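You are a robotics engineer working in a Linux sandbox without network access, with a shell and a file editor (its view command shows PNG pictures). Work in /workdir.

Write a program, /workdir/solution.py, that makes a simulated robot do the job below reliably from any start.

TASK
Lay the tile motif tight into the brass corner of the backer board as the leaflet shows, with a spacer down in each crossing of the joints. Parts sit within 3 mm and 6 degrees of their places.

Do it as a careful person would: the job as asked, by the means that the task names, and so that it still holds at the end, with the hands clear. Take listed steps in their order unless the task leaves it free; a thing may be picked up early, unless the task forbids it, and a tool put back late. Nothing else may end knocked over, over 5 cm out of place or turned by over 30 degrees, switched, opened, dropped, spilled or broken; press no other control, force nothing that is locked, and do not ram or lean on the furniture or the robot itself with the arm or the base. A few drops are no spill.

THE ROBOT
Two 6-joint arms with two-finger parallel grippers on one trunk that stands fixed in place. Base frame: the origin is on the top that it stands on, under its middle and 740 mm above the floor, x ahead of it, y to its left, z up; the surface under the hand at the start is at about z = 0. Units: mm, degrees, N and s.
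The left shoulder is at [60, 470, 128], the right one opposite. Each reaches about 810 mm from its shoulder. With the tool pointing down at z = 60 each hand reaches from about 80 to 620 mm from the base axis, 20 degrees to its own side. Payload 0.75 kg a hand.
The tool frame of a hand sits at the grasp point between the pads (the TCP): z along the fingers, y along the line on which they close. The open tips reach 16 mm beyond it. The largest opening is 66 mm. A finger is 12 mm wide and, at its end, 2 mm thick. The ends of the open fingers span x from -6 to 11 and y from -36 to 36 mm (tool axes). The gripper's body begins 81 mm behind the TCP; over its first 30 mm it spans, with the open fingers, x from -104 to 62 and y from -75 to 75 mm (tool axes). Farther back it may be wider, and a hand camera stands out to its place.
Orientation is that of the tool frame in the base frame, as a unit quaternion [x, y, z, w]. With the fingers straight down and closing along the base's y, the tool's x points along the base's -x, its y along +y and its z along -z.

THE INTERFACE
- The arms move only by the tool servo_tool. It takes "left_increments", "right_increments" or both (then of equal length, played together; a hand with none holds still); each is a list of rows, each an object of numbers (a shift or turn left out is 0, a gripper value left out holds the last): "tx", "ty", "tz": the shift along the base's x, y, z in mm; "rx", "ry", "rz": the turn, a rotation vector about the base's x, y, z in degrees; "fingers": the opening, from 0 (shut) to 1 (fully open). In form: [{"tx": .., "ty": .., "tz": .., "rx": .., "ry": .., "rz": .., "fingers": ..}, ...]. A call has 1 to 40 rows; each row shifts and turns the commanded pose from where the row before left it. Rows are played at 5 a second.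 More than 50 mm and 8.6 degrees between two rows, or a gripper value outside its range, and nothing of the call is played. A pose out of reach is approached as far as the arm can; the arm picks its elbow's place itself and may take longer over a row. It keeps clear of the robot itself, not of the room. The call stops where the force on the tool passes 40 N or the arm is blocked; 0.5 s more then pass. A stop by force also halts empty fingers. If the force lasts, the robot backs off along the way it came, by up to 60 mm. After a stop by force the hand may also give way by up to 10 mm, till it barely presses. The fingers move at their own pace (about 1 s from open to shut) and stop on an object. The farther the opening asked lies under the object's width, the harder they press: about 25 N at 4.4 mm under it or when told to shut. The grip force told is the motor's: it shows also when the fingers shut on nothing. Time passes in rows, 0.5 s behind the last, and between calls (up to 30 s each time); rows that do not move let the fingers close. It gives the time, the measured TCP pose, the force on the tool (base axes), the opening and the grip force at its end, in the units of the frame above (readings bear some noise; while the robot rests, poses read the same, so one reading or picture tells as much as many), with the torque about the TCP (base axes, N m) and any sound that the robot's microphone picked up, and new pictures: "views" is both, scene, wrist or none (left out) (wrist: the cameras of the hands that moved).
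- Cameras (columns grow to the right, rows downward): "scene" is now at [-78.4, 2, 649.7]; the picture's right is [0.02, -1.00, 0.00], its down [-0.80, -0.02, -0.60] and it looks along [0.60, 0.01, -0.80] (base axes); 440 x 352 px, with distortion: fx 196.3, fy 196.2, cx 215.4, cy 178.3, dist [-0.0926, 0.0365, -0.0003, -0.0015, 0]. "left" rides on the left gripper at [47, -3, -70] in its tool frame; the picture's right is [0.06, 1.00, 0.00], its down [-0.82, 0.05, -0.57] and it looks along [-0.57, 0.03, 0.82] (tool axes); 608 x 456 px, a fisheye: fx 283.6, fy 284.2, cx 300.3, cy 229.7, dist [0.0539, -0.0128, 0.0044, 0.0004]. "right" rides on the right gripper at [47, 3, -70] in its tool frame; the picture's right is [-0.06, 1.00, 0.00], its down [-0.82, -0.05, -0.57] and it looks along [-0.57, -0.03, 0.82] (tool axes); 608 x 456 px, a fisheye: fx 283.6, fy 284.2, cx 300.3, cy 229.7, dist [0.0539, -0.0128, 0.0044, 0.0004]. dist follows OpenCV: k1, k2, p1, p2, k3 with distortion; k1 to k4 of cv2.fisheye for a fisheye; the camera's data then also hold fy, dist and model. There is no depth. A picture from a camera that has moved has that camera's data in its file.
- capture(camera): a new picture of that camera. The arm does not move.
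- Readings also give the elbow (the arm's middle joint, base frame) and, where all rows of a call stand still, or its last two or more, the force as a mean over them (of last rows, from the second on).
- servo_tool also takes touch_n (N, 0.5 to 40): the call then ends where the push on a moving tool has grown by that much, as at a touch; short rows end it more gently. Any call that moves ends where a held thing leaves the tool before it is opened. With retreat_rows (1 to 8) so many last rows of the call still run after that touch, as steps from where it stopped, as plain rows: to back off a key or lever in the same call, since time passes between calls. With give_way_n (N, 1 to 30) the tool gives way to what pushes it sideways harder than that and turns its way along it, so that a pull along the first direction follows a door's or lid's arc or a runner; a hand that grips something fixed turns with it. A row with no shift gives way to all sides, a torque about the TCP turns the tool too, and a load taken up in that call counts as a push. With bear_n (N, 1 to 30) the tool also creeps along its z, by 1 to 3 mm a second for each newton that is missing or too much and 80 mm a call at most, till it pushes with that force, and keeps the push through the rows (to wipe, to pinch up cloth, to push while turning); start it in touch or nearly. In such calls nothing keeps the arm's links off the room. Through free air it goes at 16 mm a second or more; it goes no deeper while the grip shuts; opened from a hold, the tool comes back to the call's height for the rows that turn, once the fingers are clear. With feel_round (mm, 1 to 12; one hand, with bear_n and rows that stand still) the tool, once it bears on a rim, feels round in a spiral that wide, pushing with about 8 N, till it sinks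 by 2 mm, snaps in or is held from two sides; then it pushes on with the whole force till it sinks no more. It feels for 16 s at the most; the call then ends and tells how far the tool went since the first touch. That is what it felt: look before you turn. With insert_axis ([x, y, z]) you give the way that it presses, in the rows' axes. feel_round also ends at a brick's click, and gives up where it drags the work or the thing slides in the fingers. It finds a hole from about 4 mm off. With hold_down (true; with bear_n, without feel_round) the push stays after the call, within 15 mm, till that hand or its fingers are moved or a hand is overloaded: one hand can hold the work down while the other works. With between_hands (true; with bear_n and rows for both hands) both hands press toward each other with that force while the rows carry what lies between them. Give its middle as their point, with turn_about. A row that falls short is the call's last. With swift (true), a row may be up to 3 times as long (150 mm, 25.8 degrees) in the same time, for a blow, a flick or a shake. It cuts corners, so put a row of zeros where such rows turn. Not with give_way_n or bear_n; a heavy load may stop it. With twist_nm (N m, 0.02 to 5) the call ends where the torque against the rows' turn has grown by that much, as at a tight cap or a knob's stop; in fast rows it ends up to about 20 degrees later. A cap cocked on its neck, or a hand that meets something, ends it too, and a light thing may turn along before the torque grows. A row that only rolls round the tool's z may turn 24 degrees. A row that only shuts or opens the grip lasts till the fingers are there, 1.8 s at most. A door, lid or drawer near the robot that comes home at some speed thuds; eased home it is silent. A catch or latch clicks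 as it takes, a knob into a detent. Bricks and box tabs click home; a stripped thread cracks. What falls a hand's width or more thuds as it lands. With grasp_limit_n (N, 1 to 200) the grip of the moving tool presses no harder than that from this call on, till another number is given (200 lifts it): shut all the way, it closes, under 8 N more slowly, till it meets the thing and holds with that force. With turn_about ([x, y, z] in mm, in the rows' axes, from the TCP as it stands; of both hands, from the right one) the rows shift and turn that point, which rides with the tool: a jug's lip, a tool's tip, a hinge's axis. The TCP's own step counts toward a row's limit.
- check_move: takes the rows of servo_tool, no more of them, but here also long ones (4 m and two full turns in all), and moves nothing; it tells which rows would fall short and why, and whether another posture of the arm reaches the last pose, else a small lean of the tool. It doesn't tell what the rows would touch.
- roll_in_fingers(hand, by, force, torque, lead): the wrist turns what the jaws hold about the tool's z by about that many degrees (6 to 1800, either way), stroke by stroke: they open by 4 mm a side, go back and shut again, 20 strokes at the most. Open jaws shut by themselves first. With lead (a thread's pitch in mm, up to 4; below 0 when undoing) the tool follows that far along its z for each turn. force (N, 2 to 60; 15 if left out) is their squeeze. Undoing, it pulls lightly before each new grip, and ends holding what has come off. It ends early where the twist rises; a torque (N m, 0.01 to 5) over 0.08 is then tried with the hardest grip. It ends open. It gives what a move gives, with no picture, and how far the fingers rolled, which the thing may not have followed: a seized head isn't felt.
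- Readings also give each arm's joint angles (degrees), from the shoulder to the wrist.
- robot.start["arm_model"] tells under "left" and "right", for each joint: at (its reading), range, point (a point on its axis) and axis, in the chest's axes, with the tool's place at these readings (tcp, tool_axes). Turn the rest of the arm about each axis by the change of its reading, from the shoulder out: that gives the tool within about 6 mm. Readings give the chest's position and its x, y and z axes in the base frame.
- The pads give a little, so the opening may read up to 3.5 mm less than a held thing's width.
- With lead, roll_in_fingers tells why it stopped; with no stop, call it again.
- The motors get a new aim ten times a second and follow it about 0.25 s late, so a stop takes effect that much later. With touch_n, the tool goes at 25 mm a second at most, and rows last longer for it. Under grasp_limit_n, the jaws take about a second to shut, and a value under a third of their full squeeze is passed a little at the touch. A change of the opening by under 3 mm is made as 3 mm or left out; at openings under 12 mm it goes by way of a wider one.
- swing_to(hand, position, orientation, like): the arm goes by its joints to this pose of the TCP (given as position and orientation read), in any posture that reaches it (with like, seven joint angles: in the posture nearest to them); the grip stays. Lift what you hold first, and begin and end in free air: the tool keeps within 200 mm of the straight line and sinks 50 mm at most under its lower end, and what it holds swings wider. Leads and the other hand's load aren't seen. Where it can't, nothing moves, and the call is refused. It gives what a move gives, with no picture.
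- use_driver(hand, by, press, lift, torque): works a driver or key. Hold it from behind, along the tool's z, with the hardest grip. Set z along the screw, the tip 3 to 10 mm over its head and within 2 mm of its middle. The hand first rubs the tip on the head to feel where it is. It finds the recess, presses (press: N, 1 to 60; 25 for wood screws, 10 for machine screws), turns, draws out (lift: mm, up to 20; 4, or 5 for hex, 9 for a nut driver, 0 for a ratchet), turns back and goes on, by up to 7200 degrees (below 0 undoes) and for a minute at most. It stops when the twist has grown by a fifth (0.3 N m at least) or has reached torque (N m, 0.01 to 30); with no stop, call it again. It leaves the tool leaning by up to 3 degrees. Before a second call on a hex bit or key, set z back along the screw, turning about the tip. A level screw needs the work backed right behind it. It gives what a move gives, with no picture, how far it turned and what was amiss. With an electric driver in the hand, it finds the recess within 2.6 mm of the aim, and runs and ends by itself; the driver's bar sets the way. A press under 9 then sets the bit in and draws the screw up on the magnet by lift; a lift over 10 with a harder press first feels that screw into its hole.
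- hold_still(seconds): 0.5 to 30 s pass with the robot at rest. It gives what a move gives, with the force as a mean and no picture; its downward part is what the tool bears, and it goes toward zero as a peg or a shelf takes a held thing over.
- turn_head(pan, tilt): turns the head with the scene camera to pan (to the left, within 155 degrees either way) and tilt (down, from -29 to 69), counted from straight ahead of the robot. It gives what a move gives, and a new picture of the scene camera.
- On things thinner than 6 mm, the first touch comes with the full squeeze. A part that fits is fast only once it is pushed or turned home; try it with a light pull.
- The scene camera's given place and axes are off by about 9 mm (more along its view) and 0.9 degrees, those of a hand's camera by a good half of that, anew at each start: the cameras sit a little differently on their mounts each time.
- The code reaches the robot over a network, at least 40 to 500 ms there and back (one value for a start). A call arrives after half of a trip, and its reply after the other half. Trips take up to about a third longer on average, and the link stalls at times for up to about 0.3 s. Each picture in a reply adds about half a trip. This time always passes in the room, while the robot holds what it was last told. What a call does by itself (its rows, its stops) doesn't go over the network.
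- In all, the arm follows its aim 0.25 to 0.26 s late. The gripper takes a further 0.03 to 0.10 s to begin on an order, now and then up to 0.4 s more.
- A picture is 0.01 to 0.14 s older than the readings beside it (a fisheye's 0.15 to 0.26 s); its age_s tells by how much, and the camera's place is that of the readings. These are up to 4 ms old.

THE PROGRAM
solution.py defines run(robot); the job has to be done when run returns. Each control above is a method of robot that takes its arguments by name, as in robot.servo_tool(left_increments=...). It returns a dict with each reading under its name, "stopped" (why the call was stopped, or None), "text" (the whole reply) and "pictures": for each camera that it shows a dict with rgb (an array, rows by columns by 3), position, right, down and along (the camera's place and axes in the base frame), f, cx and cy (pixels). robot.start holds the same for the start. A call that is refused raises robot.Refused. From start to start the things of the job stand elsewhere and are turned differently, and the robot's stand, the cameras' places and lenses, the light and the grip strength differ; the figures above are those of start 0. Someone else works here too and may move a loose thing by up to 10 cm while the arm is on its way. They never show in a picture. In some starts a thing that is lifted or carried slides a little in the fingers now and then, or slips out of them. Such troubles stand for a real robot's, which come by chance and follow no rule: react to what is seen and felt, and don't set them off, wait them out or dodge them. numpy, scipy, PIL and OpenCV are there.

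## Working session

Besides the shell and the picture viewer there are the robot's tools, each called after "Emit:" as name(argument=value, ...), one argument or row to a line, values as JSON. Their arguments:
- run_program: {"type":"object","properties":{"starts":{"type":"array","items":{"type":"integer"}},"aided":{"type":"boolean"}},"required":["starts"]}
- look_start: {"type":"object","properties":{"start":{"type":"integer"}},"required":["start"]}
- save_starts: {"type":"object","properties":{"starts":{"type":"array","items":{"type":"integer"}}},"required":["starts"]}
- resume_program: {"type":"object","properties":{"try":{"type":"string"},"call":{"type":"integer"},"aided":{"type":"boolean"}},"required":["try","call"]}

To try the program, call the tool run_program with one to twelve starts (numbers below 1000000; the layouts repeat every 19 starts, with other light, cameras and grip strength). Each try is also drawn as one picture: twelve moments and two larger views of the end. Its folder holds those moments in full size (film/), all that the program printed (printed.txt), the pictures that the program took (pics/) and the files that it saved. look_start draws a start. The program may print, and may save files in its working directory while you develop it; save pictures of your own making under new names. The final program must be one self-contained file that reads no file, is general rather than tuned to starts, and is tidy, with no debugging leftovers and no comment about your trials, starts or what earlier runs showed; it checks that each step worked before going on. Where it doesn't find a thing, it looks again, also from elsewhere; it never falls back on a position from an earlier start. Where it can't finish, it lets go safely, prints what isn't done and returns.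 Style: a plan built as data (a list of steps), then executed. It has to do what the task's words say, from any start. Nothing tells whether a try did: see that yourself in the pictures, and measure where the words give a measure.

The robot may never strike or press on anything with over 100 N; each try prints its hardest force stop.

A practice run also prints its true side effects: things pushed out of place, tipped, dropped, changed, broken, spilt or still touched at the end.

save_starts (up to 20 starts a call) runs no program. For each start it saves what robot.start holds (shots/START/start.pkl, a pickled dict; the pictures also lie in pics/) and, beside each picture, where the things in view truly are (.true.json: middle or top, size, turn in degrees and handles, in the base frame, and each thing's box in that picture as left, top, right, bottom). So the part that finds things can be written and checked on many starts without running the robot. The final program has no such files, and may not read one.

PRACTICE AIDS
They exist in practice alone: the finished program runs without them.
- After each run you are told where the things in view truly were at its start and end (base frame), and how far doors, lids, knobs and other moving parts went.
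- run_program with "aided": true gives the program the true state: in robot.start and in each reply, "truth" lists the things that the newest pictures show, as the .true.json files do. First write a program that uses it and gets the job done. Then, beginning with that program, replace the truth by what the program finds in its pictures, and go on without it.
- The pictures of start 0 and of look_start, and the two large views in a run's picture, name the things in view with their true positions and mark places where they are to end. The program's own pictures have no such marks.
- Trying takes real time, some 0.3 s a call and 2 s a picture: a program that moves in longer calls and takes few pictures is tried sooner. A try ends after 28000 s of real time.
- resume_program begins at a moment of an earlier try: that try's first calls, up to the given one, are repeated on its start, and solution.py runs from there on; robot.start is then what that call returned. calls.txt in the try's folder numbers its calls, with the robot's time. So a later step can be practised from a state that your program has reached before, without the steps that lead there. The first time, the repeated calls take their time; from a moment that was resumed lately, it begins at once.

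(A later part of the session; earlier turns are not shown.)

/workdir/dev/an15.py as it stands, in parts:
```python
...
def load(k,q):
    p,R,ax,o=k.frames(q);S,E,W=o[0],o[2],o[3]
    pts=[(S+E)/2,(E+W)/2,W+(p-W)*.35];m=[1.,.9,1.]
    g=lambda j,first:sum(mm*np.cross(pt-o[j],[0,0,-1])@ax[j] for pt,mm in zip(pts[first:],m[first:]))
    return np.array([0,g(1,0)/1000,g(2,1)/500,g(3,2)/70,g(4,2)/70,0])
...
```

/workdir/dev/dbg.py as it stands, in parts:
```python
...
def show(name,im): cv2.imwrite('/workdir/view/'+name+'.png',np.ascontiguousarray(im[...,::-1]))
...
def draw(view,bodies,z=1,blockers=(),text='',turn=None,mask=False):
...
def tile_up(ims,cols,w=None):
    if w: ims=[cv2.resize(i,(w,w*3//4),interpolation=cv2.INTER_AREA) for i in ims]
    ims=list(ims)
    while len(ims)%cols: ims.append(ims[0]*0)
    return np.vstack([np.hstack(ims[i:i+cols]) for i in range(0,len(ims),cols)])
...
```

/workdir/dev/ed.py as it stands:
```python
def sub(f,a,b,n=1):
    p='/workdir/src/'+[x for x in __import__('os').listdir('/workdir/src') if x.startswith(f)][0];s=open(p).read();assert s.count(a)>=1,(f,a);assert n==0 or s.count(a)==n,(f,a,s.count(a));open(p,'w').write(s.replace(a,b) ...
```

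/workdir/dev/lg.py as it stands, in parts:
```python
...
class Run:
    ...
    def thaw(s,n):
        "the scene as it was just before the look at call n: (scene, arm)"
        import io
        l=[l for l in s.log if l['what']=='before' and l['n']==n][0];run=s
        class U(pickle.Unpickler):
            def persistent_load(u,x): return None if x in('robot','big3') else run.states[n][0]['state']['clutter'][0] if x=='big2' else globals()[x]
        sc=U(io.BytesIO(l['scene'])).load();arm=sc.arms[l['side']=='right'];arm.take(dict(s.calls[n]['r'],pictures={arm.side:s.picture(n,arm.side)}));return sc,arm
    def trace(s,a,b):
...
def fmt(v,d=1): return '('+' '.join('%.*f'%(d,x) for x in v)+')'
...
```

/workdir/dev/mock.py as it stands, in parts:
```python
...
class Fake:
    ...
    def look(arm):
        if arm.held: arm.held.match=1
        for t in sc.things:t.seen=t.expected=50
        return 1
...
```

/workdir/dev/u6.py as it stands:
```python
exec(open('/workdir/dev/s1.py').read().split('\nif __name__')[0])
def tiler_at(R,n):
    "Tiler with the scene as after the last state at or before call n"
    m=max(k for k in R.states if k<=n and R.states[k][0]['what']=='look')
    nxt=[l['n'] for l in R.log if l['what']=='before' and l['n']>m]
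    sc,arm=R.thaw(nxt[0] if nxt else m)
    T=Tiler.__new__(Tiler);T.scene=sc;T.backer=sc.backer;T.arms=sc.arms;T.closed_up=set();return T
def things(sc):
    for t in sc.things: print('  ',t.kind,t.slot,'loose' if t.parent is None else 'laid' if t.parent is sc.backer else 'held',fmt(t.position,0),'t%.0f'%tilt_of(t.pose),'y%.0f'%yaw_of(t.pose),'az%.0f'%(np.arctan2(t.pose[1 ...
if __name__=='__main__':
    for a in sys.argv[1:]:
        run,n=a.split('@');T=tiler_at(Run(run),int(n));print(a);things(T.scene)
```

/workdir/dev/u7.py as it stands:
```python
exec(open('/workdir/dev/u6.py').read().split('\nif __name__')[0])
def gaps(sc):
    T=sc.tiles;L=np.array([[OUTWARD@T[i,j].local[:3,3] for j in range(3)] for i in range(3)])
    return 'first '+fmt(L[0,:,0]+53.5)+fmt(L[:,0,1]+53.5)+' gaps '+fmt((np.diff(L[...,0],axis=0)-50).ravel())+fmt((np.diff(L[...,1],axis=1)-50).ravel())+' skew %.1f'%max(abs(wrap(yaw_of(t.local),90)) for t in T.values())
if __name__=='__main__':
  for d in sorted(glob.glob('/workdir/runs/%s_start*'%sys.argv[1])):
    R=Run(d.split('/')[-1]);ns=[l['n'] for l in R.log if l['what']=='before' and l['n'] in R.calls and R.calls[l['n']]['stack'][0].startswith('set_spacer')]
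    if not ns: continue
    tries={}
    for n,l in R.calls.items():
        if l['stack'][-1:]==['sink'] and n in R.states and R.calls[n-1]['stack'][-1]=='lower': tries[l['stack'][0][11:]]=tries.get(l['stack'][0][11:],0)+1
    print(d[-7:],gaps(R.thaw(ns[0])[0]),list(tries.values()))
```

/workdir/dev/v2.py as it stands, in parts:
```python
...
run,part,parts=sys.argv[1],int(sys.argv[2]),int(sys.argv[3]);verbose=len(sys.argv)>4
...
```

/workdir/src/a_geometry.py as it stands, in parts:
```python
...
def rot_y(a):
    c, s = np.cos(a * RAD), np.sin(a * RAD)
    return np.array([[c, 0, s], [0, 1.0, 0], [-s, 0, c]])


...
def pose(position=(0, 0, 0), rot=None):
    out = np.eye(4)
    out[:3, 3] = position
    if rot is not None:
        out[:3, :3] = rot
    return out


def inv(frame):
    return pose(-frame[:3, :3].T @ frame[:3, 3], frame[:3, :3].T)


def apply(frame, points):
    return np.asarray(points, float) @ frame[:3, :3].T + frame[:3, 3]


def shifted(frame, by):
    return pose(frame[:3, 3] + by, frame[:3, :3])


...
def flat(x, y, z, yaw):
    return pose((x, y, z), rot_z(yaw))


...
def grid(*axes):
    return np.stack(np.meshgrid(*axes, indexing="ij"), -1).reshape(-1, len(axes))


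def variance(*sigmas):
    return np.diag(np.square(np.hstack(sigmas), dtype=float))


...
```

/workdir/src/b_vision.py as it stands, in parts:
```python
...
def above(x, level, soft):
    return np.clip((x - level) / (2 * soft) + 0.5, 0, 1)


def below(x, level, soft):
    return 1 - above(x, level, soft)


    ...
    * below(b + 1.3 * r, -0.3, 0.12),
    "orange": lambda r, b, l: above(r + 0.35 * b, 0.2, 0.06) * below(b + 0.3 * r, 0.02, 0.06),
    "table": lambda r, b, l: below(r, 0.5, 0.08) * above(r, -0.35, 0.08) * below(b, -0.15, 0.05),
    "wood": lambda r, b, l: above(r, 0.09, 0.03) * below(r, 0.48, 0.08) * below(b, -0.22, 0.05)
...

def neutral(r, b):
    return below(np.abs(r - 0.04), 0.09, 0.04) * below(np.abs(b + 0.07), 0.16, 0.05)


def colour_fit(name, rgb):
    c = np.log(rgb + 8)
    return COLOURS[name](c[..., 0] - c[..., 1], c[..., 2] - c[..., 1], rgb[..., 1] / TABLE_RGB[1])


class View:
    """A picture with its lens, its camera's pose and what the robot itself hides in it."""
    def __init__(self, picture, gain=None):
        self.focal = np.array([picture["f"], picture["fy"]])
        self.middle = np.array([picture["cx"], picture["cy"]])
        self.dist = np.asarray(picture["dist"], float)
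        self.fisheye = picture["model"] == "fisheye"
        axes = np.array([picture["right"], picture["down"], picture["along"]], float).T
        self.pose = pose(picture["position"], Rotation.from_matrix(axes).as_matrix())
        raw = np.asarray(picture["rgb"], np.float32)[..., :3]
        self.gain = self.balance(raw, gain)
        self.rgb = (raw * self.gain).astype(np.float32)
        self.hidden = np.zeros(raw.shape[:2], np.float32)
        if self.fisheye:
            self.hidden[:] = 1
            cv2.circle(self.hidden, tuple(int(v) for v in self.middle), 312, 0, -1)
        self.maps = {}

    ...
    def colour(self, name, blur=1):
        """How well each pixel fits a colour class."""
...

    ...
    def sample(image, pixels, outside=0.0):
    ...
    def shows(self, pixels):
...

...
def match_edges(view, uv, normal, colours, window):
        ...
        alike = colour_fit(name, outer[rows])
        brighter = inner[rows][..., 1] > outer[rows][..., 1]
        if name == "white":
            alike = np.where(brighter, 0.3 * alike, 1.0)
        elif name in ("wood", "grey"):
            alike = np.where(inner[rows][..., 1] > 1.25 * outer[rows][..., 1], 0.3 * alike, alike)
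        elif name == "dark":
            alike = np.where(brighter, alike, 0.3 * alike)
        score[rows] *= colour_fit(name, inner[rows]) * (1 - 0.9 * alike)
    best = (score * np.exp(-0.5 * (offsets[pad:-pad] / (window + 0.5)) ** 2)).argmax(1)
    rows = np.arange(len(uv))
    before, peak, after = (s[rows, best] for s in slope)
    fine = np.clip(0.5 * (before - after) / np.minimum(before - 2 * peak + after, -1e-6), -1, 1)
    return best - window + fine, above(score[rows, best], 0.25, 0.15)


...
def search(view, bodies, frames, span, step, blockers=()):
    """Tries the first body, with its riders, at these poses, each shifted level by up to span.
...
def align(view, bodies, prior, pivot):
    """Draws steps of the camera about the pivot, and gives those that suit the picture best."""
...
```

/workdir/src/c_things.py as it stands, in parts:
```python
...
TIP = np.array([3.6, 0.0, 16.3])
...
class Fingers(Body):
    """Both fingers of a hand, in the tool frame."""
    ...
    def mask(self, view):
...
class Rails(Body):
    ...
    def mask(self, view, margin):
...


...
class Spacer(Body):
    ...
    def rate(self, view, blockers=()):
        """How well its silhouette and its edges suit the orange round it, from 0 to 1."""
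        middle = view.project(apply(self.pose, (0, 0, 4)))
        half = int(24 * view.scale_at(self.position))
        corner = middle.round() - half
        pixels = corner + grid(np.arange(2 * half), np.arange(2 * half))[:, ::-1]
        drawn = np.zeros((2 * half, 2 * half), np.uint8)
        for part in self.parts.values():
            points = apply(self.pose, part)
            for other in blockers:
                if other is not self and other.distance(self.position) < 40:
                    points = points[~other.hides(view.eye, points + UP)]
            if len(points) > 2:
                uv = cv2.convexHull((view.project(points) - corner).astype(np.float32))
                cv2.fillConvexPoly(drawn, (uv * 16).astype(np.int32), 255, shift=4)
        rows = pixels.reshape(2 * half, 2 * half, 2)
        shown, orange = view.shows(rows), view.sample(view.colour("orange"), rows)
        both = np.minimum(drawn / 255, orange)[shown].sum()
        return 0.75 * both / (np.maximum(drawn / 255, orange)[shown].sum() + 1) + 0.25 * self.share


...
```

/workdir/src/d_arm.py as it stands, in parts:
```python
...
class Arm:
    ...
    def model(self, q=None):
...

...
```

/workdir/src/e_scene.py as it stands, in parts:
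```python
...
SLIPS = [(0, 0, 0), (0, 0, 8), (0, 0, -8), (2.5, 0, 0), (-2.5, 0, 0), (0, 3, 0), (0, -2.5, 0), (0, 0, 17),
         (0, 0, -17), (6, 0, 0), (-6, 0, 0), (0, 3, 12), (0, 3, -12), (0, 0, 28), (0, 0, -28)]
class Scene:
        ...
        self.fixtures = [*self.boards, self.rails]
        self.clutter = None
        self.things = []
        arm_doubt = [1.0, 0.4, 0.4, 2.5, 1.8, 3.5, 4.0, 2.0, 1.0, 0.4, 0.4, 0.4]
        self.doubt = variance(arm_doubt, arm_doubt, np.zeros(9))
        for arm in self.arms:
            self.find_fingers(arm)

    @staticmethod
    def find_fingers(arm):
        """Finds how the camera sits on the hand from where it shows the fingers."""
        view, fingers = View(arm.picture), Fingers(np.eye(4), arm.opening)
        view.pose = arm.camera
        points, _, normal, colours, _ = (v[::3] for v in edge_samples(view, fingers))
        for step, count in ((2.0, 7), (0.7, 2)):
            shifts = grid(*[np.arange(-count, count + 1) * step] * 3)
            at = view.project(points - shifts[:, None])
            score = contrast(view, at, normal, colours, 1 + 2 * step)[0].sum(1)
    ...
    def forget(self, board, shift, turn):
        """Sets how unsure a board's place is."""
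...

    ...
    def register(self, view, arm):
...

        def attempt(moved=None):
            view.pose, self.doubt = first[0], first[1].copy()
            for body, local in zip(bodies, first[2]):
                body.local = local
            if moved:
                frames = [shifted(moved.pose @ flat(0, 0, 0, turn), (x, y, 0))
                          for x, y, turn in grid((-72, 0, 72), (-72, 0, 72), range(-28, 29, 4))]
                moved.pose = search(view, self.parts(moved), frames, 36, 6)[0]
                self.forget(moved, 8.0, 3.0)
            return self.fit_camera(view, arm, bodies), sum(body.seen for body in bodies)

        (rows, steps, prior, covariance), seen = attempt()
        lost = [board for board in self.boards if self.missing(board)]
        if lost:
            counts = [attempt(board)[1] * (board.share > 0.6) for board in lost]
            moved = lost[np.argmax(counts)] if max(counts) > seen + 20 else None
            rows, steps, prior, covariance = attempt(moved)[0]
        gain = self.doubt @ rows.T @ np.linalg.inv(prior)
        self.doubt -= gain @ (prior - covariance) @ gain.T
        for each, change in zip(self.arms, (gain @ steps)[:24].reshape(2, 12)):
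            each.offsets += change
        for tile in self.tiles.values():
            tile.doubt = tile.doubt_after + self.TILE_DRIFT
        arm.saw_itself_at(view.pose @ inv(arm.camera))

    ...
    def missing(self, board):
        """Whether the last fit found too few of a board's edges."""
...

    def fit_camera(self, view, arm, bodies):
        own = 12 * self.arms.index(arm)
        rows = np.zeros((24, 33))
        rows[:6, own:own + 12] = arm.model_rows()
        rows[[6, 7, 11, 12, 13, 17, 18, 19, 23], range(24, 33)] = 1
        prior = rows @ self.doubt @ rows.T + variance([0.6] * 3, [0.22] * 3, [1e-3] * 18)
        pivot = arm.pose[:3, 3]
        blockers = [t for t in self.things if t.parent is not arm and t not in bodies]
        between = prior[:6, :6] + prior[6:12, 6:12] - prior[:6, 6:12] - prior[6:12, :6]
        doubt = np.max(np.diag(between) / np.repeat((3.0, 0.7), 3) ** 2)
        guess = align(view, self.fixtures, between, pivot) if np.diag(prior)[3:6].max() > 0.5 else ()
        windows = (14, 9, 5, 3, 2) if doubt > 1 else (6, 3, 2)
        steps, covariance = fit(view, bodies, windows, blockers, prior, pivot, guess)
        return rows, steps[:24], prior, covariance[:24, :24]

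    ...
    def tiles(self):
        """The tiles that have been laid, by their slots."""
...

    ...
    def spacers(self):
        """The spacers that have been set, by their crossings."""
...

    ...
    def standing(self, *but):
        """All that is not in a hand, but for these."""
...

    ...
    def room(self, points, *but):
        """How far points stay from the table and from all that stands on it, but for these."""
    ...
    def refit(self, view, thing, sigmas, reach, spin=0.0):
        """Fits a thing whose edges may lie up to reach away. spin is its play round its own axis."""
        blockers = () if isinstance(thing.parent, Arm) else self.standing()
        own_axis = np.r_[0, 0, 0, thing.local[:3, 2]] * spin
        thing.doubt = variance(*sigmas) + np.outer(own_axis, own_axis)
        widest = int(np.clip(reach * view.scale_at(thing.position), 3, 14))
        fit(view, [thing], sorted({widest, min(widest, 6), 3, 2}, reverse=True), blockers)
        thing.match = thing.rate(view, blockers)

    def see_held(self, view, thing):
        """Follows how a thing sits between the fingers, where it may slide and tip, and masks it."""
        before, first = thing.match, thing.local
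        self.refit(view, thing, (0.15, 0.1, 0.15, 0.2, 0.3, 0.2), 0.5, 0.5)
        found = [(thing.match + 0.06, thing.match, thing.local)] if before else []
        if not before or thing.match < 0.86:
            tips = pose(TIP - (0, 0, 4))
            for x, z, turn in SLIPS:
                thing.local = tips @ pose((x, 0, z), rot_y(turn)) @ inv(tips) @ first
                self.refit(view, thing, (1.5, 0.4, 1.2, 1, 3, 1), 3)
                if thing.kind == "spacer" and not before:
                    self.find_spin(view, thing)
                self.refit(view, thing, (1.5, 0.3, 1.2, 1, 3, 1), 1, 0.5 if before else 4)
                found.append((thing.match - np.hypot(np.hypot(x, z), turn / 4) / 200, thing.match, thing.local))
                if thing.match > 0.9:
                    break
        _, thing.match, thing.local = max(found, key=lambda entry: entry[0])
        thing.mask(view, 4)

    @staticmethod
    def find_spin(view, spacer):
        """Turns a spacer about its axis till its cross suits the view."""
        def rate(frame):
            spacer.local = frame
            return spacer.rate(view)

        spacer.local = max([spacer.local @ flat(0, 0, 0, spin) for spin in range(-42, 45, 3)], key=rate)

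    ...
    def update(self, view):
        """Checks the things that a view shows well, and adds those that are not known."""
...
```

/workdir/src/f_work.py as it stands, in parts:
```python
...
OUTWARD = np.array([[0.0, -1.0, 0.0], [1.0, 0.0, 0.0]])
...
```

View /workdir/view/a.png

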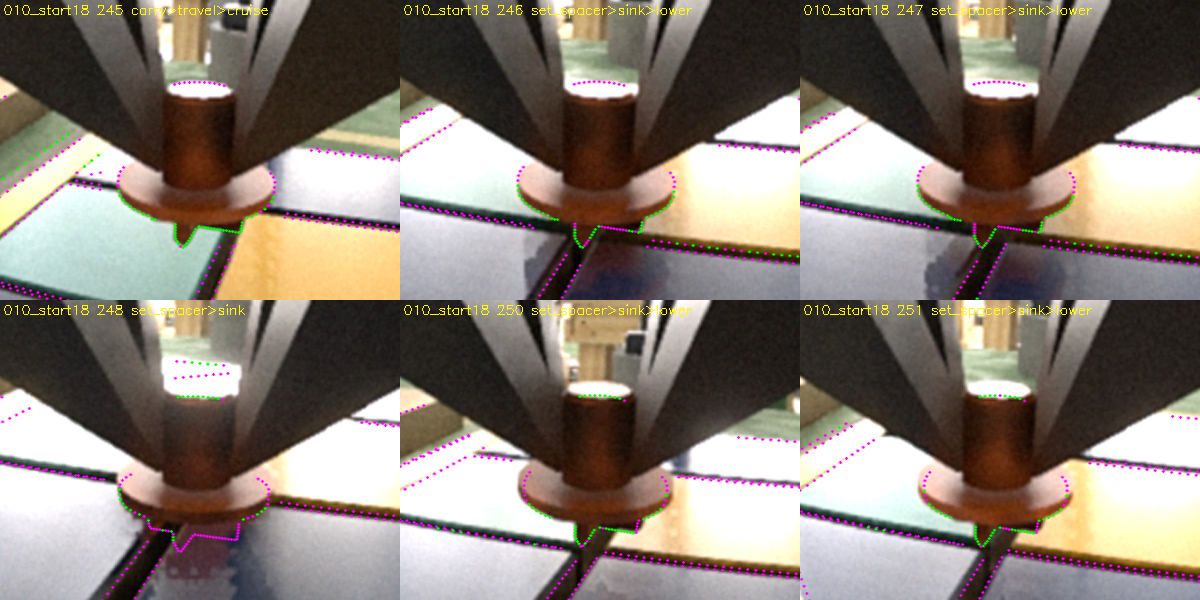

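```bash
cd /workdir && cat > /tmp/a.py <<'EOF'
exec(open('/workdir/dev/dbg.py').read())
D=np.load('/tmp/px.npz')
for r0,s0 in ((0.09,0.02),(0.07,0.02),(0.11,0.02),(0.09,0.04),(0.09,0.0),(0.07,0.0)):
    o=[]
    for X in (D['IN'],D['OUT']):
        c=np.log(X[:,:3]+8);r,b,l=c[:,0]-c[:,1],c[:,2]-c[:,1],X[:,1]/130
        p=above(r,r0,.03)*above(r+b,s0,.02)*below(b,.03,.03)*above(l,.75,.1);o.append(np.maximum(p-X[:,4],0).sum())
    print(r0,s0,o,((1-D['IN'][:,4])*(D['IN'][:,3]==0)*(D['IN'][:,1]>90)).sum())
EOF
python3 /tmp/a.py
cat > /tmp/e.py <<'EOF'
exec(open('/workdir/dev/ed.py').read())
sub('b','''    "orange": lambda r, b, l: above(r + 0.35 * b, 0.2, 0.06) * below(b + 0.3 * r, 0.02, 0.06),
''','''    "orange": lambda r, b, l: np.maximum(
        above(r + 0.35 * b, 0.2, 0.06) * below(b + 0.3 * r, 0.02, 0.06),
        above(r, 0.09, 0.03) * above(r + b, 0.02, 0.02) * below(b, 0.03, 0.03) * above(l, 0.75, 0.1)),
''')
sub('b','''        self.rgb = (raw * self.gain).astype(np.float32)
''','''        self.rgb = (raw * self.gain).astype(np.float32)
        # Where the sensor is at its limit, warm colours are redder than they show.
        warm = below(self.rgb[..., 2] / (self.rgb[..., 1] + 1), 0.63, 0.05)
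        self.rgb[..., 0] *= 1 + 0.2 * above(raw[..., 0], 250, 4) * warm
        self.glare = above(raw.min(-1), 235, 10)
''')
sub('b','''        score[rows] *= colour_fit(name, inner[rows]) * (1 - 0.9 * alike)
''','''        suits = colour_fit(name, inner[rows]) * (1 - 0.9 * alike)
        if name in GLAZES:
            pale = inner[rows].min(-1)
            suits = np.maximum(suits, above(pale, 95, 10) * below(outer[rows].max(-1), 0.5 * pale, 10))
        score[rows] *= suits
''')
sub('b','''

def neutral(r, b):''','''# These may mirror a window, and then show only as pale faces beside dark joints.
GLAZES = ("blue", "teal", "yellow")


def neutral(r, b):''')
sub('c','''        shown, orange = view.shows(rows), view.sample(view.colour("orange"), rows)
''','''        shown = view.shows(rows) & (view.sample(view.glare, rows) < 0.5)
        orange = view.sample(view.colour("orange"), rows)
''')
a=open('/workdir/src/e_scene.py').read()
old=a[a.index('    def see_held'):a.index('    @staticmethod\n    def find_spin')]
sub('e',old,'''    def see_held(self, view, thing):
        """Follows how a thing sits between the fingers, where it may slide and tip, and masks it."""
        before, first, shown = thing.match, thing.local, view.hidden.copy()
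        for spacer in self.spacers.values():
            spacer.mask(view, 4)
        self.refit(view, thing, (0.15, 0.1, 0.15, 0.2, 0.3, 0.2), 0.5, 0.5)
        found = [(thing.match + 0.05, thing.match, thing.local)] if before else []
        sunk = thing.kind == "spacer" and self.room(apply(thing.pose, thing.hull)) < -1.5
        if not before or (thing.match < 0.86 and not sunk):
            tips = pose(TIP - (0, 0, 4))
            for x, z, turn in SLIPS:
                thing.local = tips @ pose((x, 0, z), rot_y(turn)) @ inv(tips) @ first
                self.refit(view, thing, (1.5, 0.4, 1.2, 1, 3, 1), 3)
                if thing.kind == "spacer":
                    self.find_spin(view, thing, 21 if before else 45)
                self.refit(view, thing, (1.5, 0.3, 1.2, 1, 3, 1), 1, 4)
                slide = np.linalg.norm((inv(tips) @ thing.local @ inv(first) @ tips)[:3, 3])
                found.append((thing.match - slide / 100 - abs(turn) / 800, thing.match, thing.local))
                if thing.match > 0.9:
                    break
        _, thing.match, thing.local = max(found, key=lambda entry: entry[0])
        view.hidden = shown
        thing.mask(view, 4)

''')
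sub('e','def find_spin(view, spacer):','def find_spin(view, spacer, most):')
sub('e','range(-42, 45, 3)','range(-most, most + 1, 3)')
sub('e','''        blockers = () if isinstance(thing.parent, Arm) else self.standing()
''','''        blockers = self.standing()
        if isinstance(thing.parent, Arm):
            blockers = list(self.tiles.values()) if thing.kind == "spacer" else []
''')
EOF
python3 /tmp/e.py; (python3 dev/v2.py 010 0 2 v > /tmp/o0 & python3 dev/v2.py 010 1 2 v > /tmp/o1; wait); cat /tmp/o0 /tmp/o1
```

```text
0.09 0.02 [np.float32(2602.1804), np.float32(5492.192)] 3971.5813
0.07 0.02 [np.float32(2646.65), np.float32(6361.1533)] 3971.5813
0.11 0.02 [np.float32(2520.4497), np.float32(3714.4019)] 3971.5813
0.09 0.04 [np.float32(2561.227), np.float32(1812.0385)] 3971.5813
0.09 0.0 [np.float32(2605.634), np.float32(10733.944)] 3971.5813
0.07 0.0 [np.float32(2650.7188), np.float32(12713.194)] 3971.5813
_start0 11 bad 0 rms (0.8 0.6 0.4 0.5) match 0.89 min 0.84 0.8s
start13 17 bad 0 rms (0.8 0.7 0.8 0.4) match 0.90 min 0.84 1.0s
start15 57 bad 1 rms (1.4 0.6 1.0 0.6) match 0.88 min 0.83 0.7s
       (236.0 7.9 0.2 -0.4 -1.0 0.9 32.0)
_start2 23 bad 0 rms (0.5 0.5 1.8 0.5) match 0.87 min 0.79 0.6s
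_start7 9 bad 0 rms (0.5 0.6 1.1 0.6) match 0.88 min 0.83 0.6s
start14 17 bad 0 rms (0.6 0.4 1.6 0.6) match 0.88 min 0.82 0.8s
start16 19 bad 0 rms (0.6 0.4 0.9 0.6) match 0.91 min 0.87 0.2s
start18 108 bad 5 rms (0.6 0.5 3.8 1.9) match 0.79 min 0.66 3.8s
       (375.0 1.7 -1.8 -19.7 8.3 0.8 7.0)
       (377.0 1.3 -1.0 -1.4 6.1 0.8 12.0)
       (378.0 0.8 -1.7 -18.9 9.6 0.8 7.0)
       (379.0 0.9 -1.6 -18.9 9.0 0.8 7.0)
       (380.0 1.0 -1.7 -19.5 9.3 0.8 7.0)
_start3 20 bad 0 rms (0.9 0.4 1.9 0.6) match 0.89 min 0.85 0.4s
_start9 7 bad 0 rms (0.8 0.7 0.7 0.4) match 0.89 min 0.85 0.3s
```

```bash
cd /workdir && cat > /tmp/e.py <<'EOF'
exec(open('/workdir/dev/ed.py').read())
sub('b','above(r + b, 0.02, 0.02)','above(r + b, 0.04, 0.02)')
sub('e','''        sunk = thing.kind == "spacer" and self.room(apply(thing.pose, thing.hull)) < -1.5
        if not before or (thing.match < 0.86 and not sunk):''','''        landed = thing.kind == "spacer" and self.room(apply(thing.pose, thing.hull)) < 1.2
        if not before or (thing.match < 0.86 and not landed):''')
EOF
python3 /tmp/e.py; python3 dev/v2.py 010 6 12 v & python3 dev/lg.py tr 010:15 233 240 | cut -c1-150; cat > /tmp/a.py <<'EOF'
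exec(open('/workdir/dev/s1.py').read().split('\nif __name__')[0])
R=Run('010:15')
for n in (235,236,237): print(n,[(t['name'],t['centre'],t['yaw']) for t in R.calls[n]['r']['truth'] if t['name'] in('backer board','tile spacer')],R.states[n][0]['state']['boards'][0][:2,3])
R=Run('010:18');ims=[]
for n in (245,247,310,447):
    sc,arm=R.thaw(n);v=sc.look(arm);print(n,[(t.seen,t.expected) for t in sc.parts(sc.backer)])
    ims.append(draw(v,sc.parts(sc.backer)))
show('a',tile_up(ims,2))
EOF
python3 /tmp/a.py; wait
```

```text
233 r close_on r5 o20.8 g0 F(4 6 5) 
234 r close_on r2 o10.5 g33 F(4 7 6) 
235 r close_on r6 o10.5 g32 F(-0 -0 -4) tip(205.2 137.7 59.8) B0/0 sp/r(202.7 137.6 54.0) y1.0 t1.2 24/51 m0.88
236 r cruise r12 o10.5 g34 F(-0 -5 0) tip(-30.4 28.0 74.2) B66/141 sp/r(-30.5 25.6 68.3) y0.9 t0.7 68/71 m0.95
237 r lower r7 o10.5 g33 F(-0 -1 2) tip(-25.4 34.8 52.1) B57/98 sp/r(-25.5 32.4 46.4) y0.2 t0.2 62/69 m0.92
238 r lower r4 o10.5 g33 F(2 6 3) tip(-24.7 31.8 49.3) B56/96 sp/r(-24.8 29.3 43.5) y0.0 t0.2 59/68 m0.89
239 r lower r3 o10.5 g34 F(-0 -4 -1) tip(-25.5 28.4 48.8) B59/97 sp/r(-25.6 25.9 43.0) y0.0 t0.2 29/55 m0.84
240 r lower r3 o10.5 g33 F(-2 -7 -2) tip(-26.6 29.1 52.1) B59/100 sp/r(-26.8 26.6 46.3) y-0.2 t0.2 55/66 m0.91
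235 [('backer board', [240.0, -23.0, 18.0], -91.0), ('tile spacer', [383.0, -226.0, 59.0], -89.0), ('tile spacer', [386.0, -438.0, 10.0], 168.0), ('tile spacer', [462.0, -225.0, 29.0], -90.0), ('tile spacer', [462.0, -325.0, 29.0], -90.0)] [243.60 -23.41]
236 [('backer board', [240.0, -23.0, 18.0], -91.0), ('tile spacer', [274.0, 7.0, 73.0], 0.0), ('tile spacer', [386.0, -438.0, 10.0], 168.0), ('tile spacer', [462.0, -225.0, 29.0], -90.0), ('tile spacer', [462.0, -325.0, 29.0], -90.0)] [245.25 -23.91]
237 [('backer board', [240.0, -23.0, 18.0], -91.0), ('tile spacer', [273.0, 2.0, 51.0], 0.0), ('tile spacer', [386.0, -438.0, 10.0], 168.0), ('tile spacer', [462.0, -225.0, 29.0], -90.0), ('tile spacer', [462.0, -325.0, 29.0], -90.0)] [238.08 -23.67]
245 [(58, 87), (24, 48), (94, 157), (29, 59), (5, 10), (87, 90), (55, 78), (30, 39), (81, 87), (80, 82), (50, 76)]
247 [(28, 58), (30, 56), (78, 153), (0, 36), (0, 0), (95, 144), (49, 62), (13, 27), (92, 104), (55, 81), (56, 78)]
310 [(42, 75), (26, 61), (97, 128), (51, 57), (37, 59), (37, 100), (78, 107), (40, 69), (8, 11), (55, 56), (37, 81)]
447 [(19, 23), (21, 61), (77, 109), (24, 26), (26, 37), (67, 126), (85, 101), (19, 68), (36, 42), (59, 62), (44, 70)]
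```

View /workdir/view/a.png

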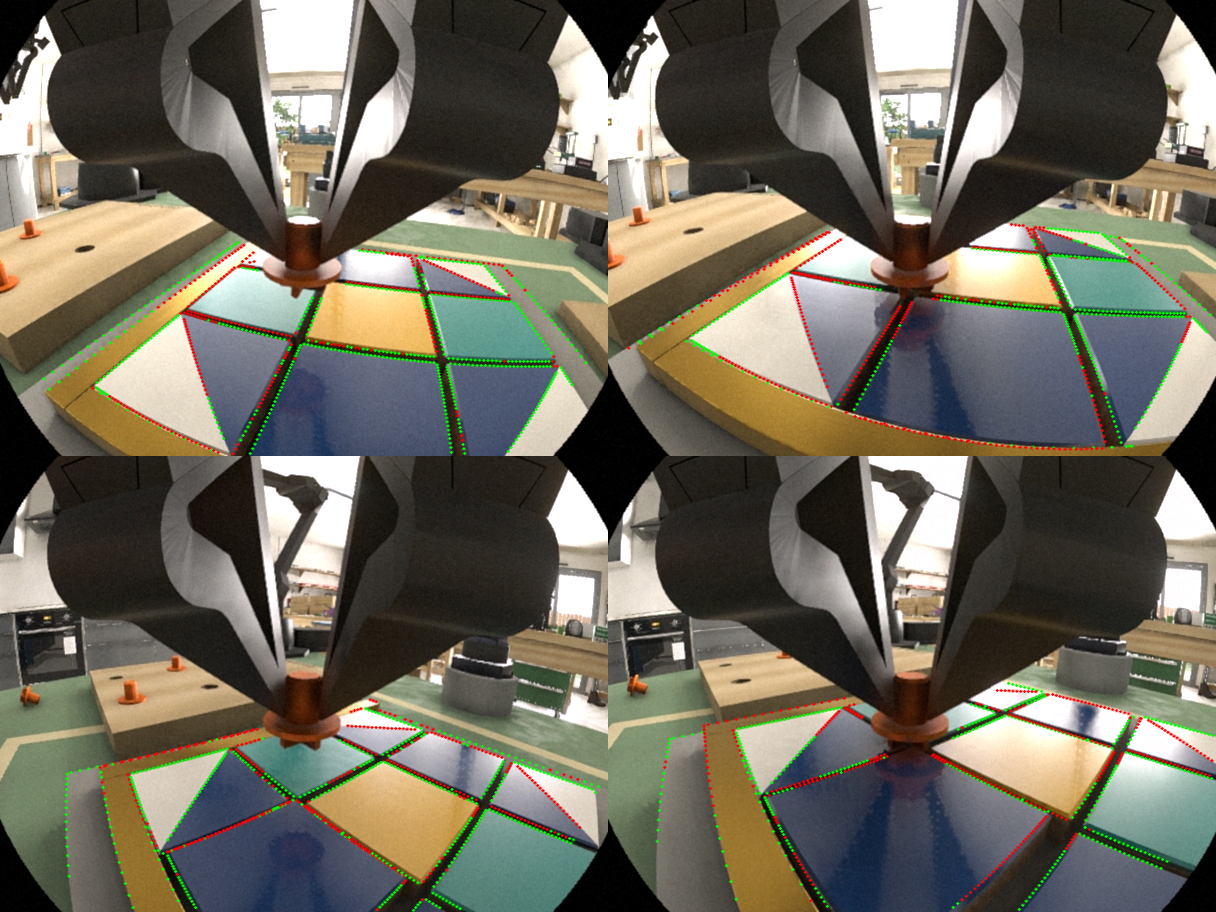

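```bash
cd /workdir && cat > /tmp/a.py <<'EOF'
exec(open('/workdir/dev/s1.py').read().split('\nif __name__')[0])
R=Run('010:15');ims=[]
sc,arm=R.thaw(236);v=View(arm.picture,arm.gain);v.pose=arm.model()@arm.camera;Fingers(arm.model(),arm.opening).mask(v);ims.append(draw(v,sc.parts(sc.backer)))
print(np.sqrt(np.diag(sc.doubt))[12:],sc.backer.position)
v=sc.look(arm);print([(t.seen,t.expected) for t in sc.parts(sc.backer)],sc.backer.position)
ims.append(draw(v,sc.parts(sc.backer)))
show('a',tile_up(ims,2))
EOF
python3 /tmp/a.py
```

```text
[ 0.28  0.19  0.25  0.07  0.14  0.12  3.56  1.46  0.65  0.13  0.28  0.17  3.21  2.23  0.54  3.12  1.97  0.34  3.18  2.01  0.30] [243.60 -23.41  -0.00]
[(41, 48), (26, 64), (22, 80), (21, 64), (20, 95), (35, 82), (43, 105), (43, 83), (0, 0), (2, 24), (1, 13)] [245.40 -23.92  -0.00]
```

View /workdir/view/a.png

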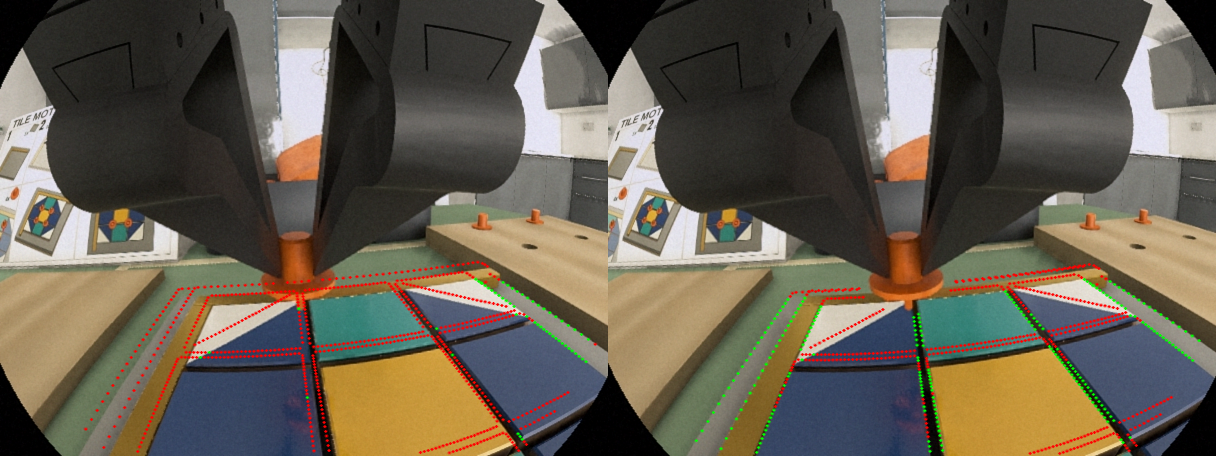

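```bash
cd /workdir && cat > dev/v3.py <<'EOF'
# re-registers the logged looks whose backer share was low; args: run part parts
exec(open('/workdir/dev/s1.py').read().split('\nif __name__')[0])
run,part,parts=sys.argv[1],int(sys.argv[2]),int(sys.argv[3])
for d in sorted(glob.glob('/workdir/runs/%s_start*'%run))[part::parts]:
    R=Run(d.split('/')[-1]);out=[];tot=0
    for l in R.log:
        if l['what']!='look': continue
        st=l['state'];n=l['n'];se,ex=np.sum([st['shares'][0],st['shares'][3]]+[(t[4],t[5]) for t in st['things'] if t[3]=='backer' and t[1]!='spacer'],axis=0)
        tot+=ex>100
        if ex>100 and se<.5*ex and len(out)<8:
            sc,arm=R.thaw(n);sc.see_held=lambda v,t:t.mask(v,4);sc.look(arm);s2,e2=np.sum([(p.seen,p.expected) for p in sc.parts(sc.backer)],axis=0)
            out.append('%d:%.2f>%.2f(%.0f)'%(n,se/ex,s2/e2,np.linalg.norm((inv(sc.backer.pose)@arm.pose-inv(st['boards'][0])@st['arms'][arm.side]['pose'])[:3,3])))
    print(d[-7:],tot,*out)
EOF
cat > /tmp/e.py <<'EOF'
exec(open('/workdir/dev/ed.py').read())
a=open('/workdir/src/e_scene.py').read()
old=a[a.index('        def attempt(moved=None):'):a.index('        gain = self.doubt @ rows.T')]
sub('e',old,'''        def attempt(give, moved=None):
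            view.pose, self.doubt = first[0], first[1].copy()
            for body, local in zip(bodies, first[2]):
                body.local = local
            if moved:
                frames = [shifted(moved.pose @ flat(0, 0, 0, turn), (x, y, 0))
                          for x, y, turn in grid((-72, 0, 72), (-72, 0, 72), range(-28, 29, 4))]
                moved.pose = search(view, self.parts(moved), frames, 36, 6)[0]
                self.forget(moved, 8.0, 3.0)
            result = self.fit_camera(view, arm, bodies, give)
            return result, sum(body.seen for body in bodies) * (not moved or moved.share > 0.6)

        (rows, steps, prior, covariance), seen = attempt(1)
        lost = [board for board in self.boards if self.missing(board)]
        if lost:
            counts = {(1, None): seen + 15, (4, None): attempt(4)[1]}
            counts.update({(1, board): attempt(1, board)[1] - 15 for board in lost if self.missing(board)})
            rows, steps, prior, covariance = attempt(*max(counts, key=counts.get))[0]
''')
sub('e','''    def fit_camera(self, view, arm, bodies):
''','''    def fit_camera(self, view, arm, bodies, give):
        """give tells how far the hand may be from where the calibration has it, 1 as a rule."""
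''')
sub('e','variance([0.6] * 3, [0.22] * 3, [1e-3] * 18)','variance([0.6 * give] * 3, [0.22 * give] * 3, [1e-3] * 18)')
sub('e','guess = align(view, self.fixtures, between, pivot)','guess = align(view, bodies, between, pivot)')
EOF
python3 /tmp/e.py; time (python3 dev/v3.py 010 0 2 > /tmp/o0 & python3 dev/v3.py 010 1 2 > /tmp/o1; wait); cat /tmp/o0 /tmp/o1
```

```text
_start0 170 122:0.41>0.44(0) 125:0.44>0.44(0) 197:0.42>0.44(0) 198:0.31>0.41(0) 281:0.37>0.38(0) 305:0.47>0.47(0)
start13 203 296:0.48>0.48(0) 297:0.31>0.32(0) 300:0.49>0.50(0) 337:0.38>0.38(0) 346:0.48>0.51(1) 347:0.46>0.48(0) 363:0.38>0.39(0)
start15 201 236:0.36>0.87(7) 297:0.39>0.40(0) 298:0.36>0.36(0) 301:0.35>0.35(0)
start17 86 64:0.47>0.47(0)
_start2 167 207:0.39>0.39(0) 208:0.37>0.37(0)
_start7 146
start11 73
start14 161 75:0.46>0.46(0) 76:0.48>0.48(0) 164:0.50>0.54(0) 254:0.40>0.40(0) 258:0.33>0.34(0)
start16 171 291:0.45>0.41(0)
start18 330 133:0.46>0.46(0) 216:0.41>0.41(0) 217:0.27>0.27(0) 220:0.36>0.37(0) 245:0.49>0.73(0) 246:0.42>0.60(0) 247:0.42>0.62(0) 248:0.39>0.60(0)
_start3 176 228:0.42>0.42(0)
_start9 168 135:0.35>0.40(0) 138:0.36>0.43(0) 214:0.44>0.44(0)
real	0m46.785s
user	1m30.610s
sys	0m1.032s
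```

```bash
cd /workdir && ls runs/010_start15 runs/010_start15/film | head -40; ls runs/010_start15/pics | tail -3; tail -3 runs/010_start15/calls.txt | cut -c1-300; cat runs/010_start15/printed.txt; python3 dev/u7.py 010
```

```text
runs/010_start15:
calls.txt
film
film.png
log.pkl
pics
printed.txt
solution.py

runs/010_start15/film:
00_0s.png
01_37s.png
02_72s.png
03_113s.png
04_159s.png
05_223s.png
06_278s.png
07_387s.png
08_536s.png
09_672s.png
10_789s.png
11_900s.png
449_right.png
452_right.json
452_right.png
397 890.7 s servo_tool
398 893.1 s servo_tool
399 899.6 s servo_tool
set spacer 4: a spacer does not go into its crossing
The motif is laid and its spacers are set.
_start0 first (-0.8 0.5 0.3)(0.1 0.2 -0.1) gaps (3.1 3.7 3.7 5.6 3.8 4.1)(2.1 5.3 3.6 3.9 4.0 3.2) skew 1.1 [1, 1, 1]
start13 first (-0.4 -0.4 -0.3)(0.0 -0.5 0.2) gaps (3.9 4.2 3.1 4.2 3.7 5.1)(3.4 4.6 4.0 4.7 3.1 4.2) skew 1.0 [1, 1, 1, 1]
start14 first (0.4 -0.4 -0.3)(-0.9 -0.2 0.1) gaps (1.7 3.5 3.1 5.1 4.6 4.4)(3.9 4.9 4.2 3.8 4.1 4.0) skew 0.7 [1, 1, 1, 1]
start15 first (-0.3 -0.4 -0.6)(0.1 -0.4 0.0) gaps (4.2 4.1 4.4 2.9 3.1 4.2)(3.0 4.1 4.0 2.9 3.5 4.2) skew 0.3 [1, 6, 1, 10]
start16 first (-0.5 -0.5 -0.4)(-0.6 0.0 0.2) gaps (3.1 4.2 4.2 5.4 4.1 4.0)(4.2 3.9 3.7 3.6 4.0 3.4) skew 0.6 [2, 1, 1, 1]
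start18 first (-0.2 0.8 0.3)(1.3 0.2 -0.1) gaps (4.2 3.6 3.6 4.3 3.8 4.1)(2.2 4.2 3.5 4.2 3.9 3.9) skew 0.6 [32]
_start2 first (-0.6 -0.3 -0.3)(-0.4 -0.4 0.3) gaps (4.1 3.5 4.5 4.2 4.7 2.7)(4.4 3.0 4.2 4.2 4.4 3.3) skew 0.3 [1, 2, 1, 1]
_start3 first (-0.4 -0.8 -0.6)(0.7 -0.1 0.6) gaps (4.4 4.6 4.2 2.9 4.1 4.7)(3.0 4.6 3.4 4.4 2.3 4.3) skew 0.8 [1, 2, 2, 1]
_start7 first (-0.5 -0.5 -0.3)(-0.3 -0.1 0.0) gaps (3.6 4.2 4.5 4.8 4.0 3.4)(4.5 4.0 4.0 4.1 3.6 4.0) skew 0.4 [1, 1, 1]
_start9 first (0.3 -0.4 -0.4)(1.0 -0.5 0.0) gaps (3.5 4.2 4.1 4.0 4.0 4.0)(2.2 4.3 4.0 4.0 4.7 0.0) skew 0.5 [1, 1]
```

```bash
cd /workdir && cat > dev/v4.py <<'EOF'
# final errors from the logged truth (aided) and the program's own estimate
exec(open('/workdir/dev/s1.py').read().split('\nif __name__')[0])
for d in sorted(glob.glob('/workdir/runs/%s_start*'%sys.argv[1])):
    R=Run(d.split('/')[-1]);I=[l for l in R.log if l['what']=='inspect']
    if not I: continue
    st=I[-1]['state'];B=inv(st['boards'][0]);E=np.zeros((3,3,2));S=[]
    for i,k,P,par,*_ in st['things']:
        sl=st['slots'][i]
        if par!='backer': continue
        p=OUTWARD@(B@P)[:3,3]
        if k=='spacer': S.append(np.linalg.norm(p-53*(np.array(sl)-.5)))
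        else: E[sl]=p-53*(np.array(sl)-1)
    print(d[-7:],'%.0fs'%R.calls[max(R.calls)]['r']['time_s'],'tiles',fmt(np.linalg.norm(E,axis=2).ravel()),'spacers',fmt(S),'by line',fmt(E[...,0].mean(1)),fmt(E[...,1].mean(0)))
EOF
python3 dev/v4.py 010; python3 - <<'EOF'
exec(open('/workdir/dev/s1.py').read().split('\nif __name__')[0])
R=Run('010:9');ns=[n for n,l in R.calls.items() if l['stack'][:1]==['lay_tile (2, 2)']];R.trace(ns[8],ns[-1])
EOF
```

```text
start13 930s tiles (0.7 1.0 0.1 0.7 0.8 0.5 0.6 0.4 0.3) spacers (0.9 0.8 0.8 0.1) by line (-0.2 0.2 -0.1) (-0.6 -0.7 -0.1)
start14 700s tiles (0.9 0.8 0.4 1.0 0.7 0.7 0.7 0.6 0.7) spacers (0.8 0.5 0.8 0.4) by line (-0.4 -0.1 0.4) (-0.6 -0.3 -0.1)
start15 900s tiles (0.9 1.2 0.7 0.9 0.5 0.5 0.4 0.9 0.6) spacers (0.9 0.8 0.2 0.4) by line (-0.2 -0.0 -0.1) (-0.4 0.8 0.4)
start16 849s tiles (1.0 0.6 0.6 1.1 0.4 0.6 0.4 0.9 0.5) spacers (0.8 0.5 0.5 0.1) by line (-0.4 -0.1 0.3) (-0.6 0.5 0.1)
_start2 753s tiles (0.9 0.5 0.2 0.8 0.2 0.3 0.1 0.7 0.6) spacers (0.3 0.3 0.1 0.2) by line (-0.3 0.2 0.0) (-0.5 0.1 -0.0)
_start3 866s tiles (0.6 0.6 0.5 0.6 0.6 0.8 0.1 0.4 0.1) spacers (0.5 0.8 0.6 0.8) by line (-0.5 -0.3 0.0) (-0.3 -0.0 0.1)
220 l lower r5 o48.8 g33 F(1 -4 1) tip(60.2 -57.4 28.7) B22/32 co/l(60.1 -57.4 36.6) y0.0 t1.2 151/164
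221 l let_go r2 o54.1 g1 F(2 -6 6) 
222 l let_go r8 o53.8 g0 F(0 -0 -4) tip(58.5 -58.1 50.5) B40/49 co/l(59.9 -57.3 36.0) y0.1 t0.2 157/167
223 l cruise r6 o66.0 g0 F(-2 6 0) tip(54.9 -61.7 51.3) B100/102 co/b(60.0 -57.1 36.0) y-0.0 t0.0 157/171
224 l push_tile r3 o66.0 g0 F(-2 8 -1) 
225 l push_tile r6 o66.0 g0 F(2 -4 2) tip(59.5 -58.3 41.2) B41/85 co/b(60.0 -57.1 36.0) y0.0 t0.0 169/182
226 l push_tile r3 o66.0 g0 F(1 -7 1) 
227 l push_tile r2 o43.9 g0 F(1 -6 2) tip(58.1 -58.7 35.8) B28/74 co/b(54.5 -57.3 36.0) y0.5 t0.0 153/157
228 l push_tile r2 o50.2 g0 F(-0 -3 0) 
229 l push_tile r5 o50.2 g0 F(-0 5 -3) 
230 l cruise r11 o66.0 g0 F(0 -2 1) tip(51.6 -54.3 46.9) B41/82 co/b(54.4 -57.6 36.0) y0.4 t0.0 56/165
231 l push_tile r4 o66.0 g0 F(-0 4 -2) 
232 l push_tile r3 o66.0 g0 F(-1 5 -1) 
233 l push_tile r5 o66.0 g0 F(2 -5 1) tip(54.4 -55.9 39.4) B36/57 co/b(54.4 -57.7 36.0) y0.2 t0.0 58/176
234 l push_tile r2 o48.8 g0 F(2 -4 1) tip(54.4 -56.2 39.1) B32/55 co/b(51.1 -54.7 36.0) y-0.1 t0.0 162/165
235 l push_tile r2 o53.1 g0 F(1 -2 0) 
236 l push_tile r2 o47.9 g0 F(0 -3 -1) tip(53.5 -56.2 37.5) B31/54 co/b(51.2 -54.2 36.0) y-0.1 t0.0 151/159
237 l push_tile r2 o54.1 g0 F(0 -3 1) 
238 l push_tile r5 o54.1 g0 F(-0 -0 -3) tip(53.4 -57.2 59.3) B31/54 co/b(51.2 -54.2 36.0) y-0.1 t0.0 151/159
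```

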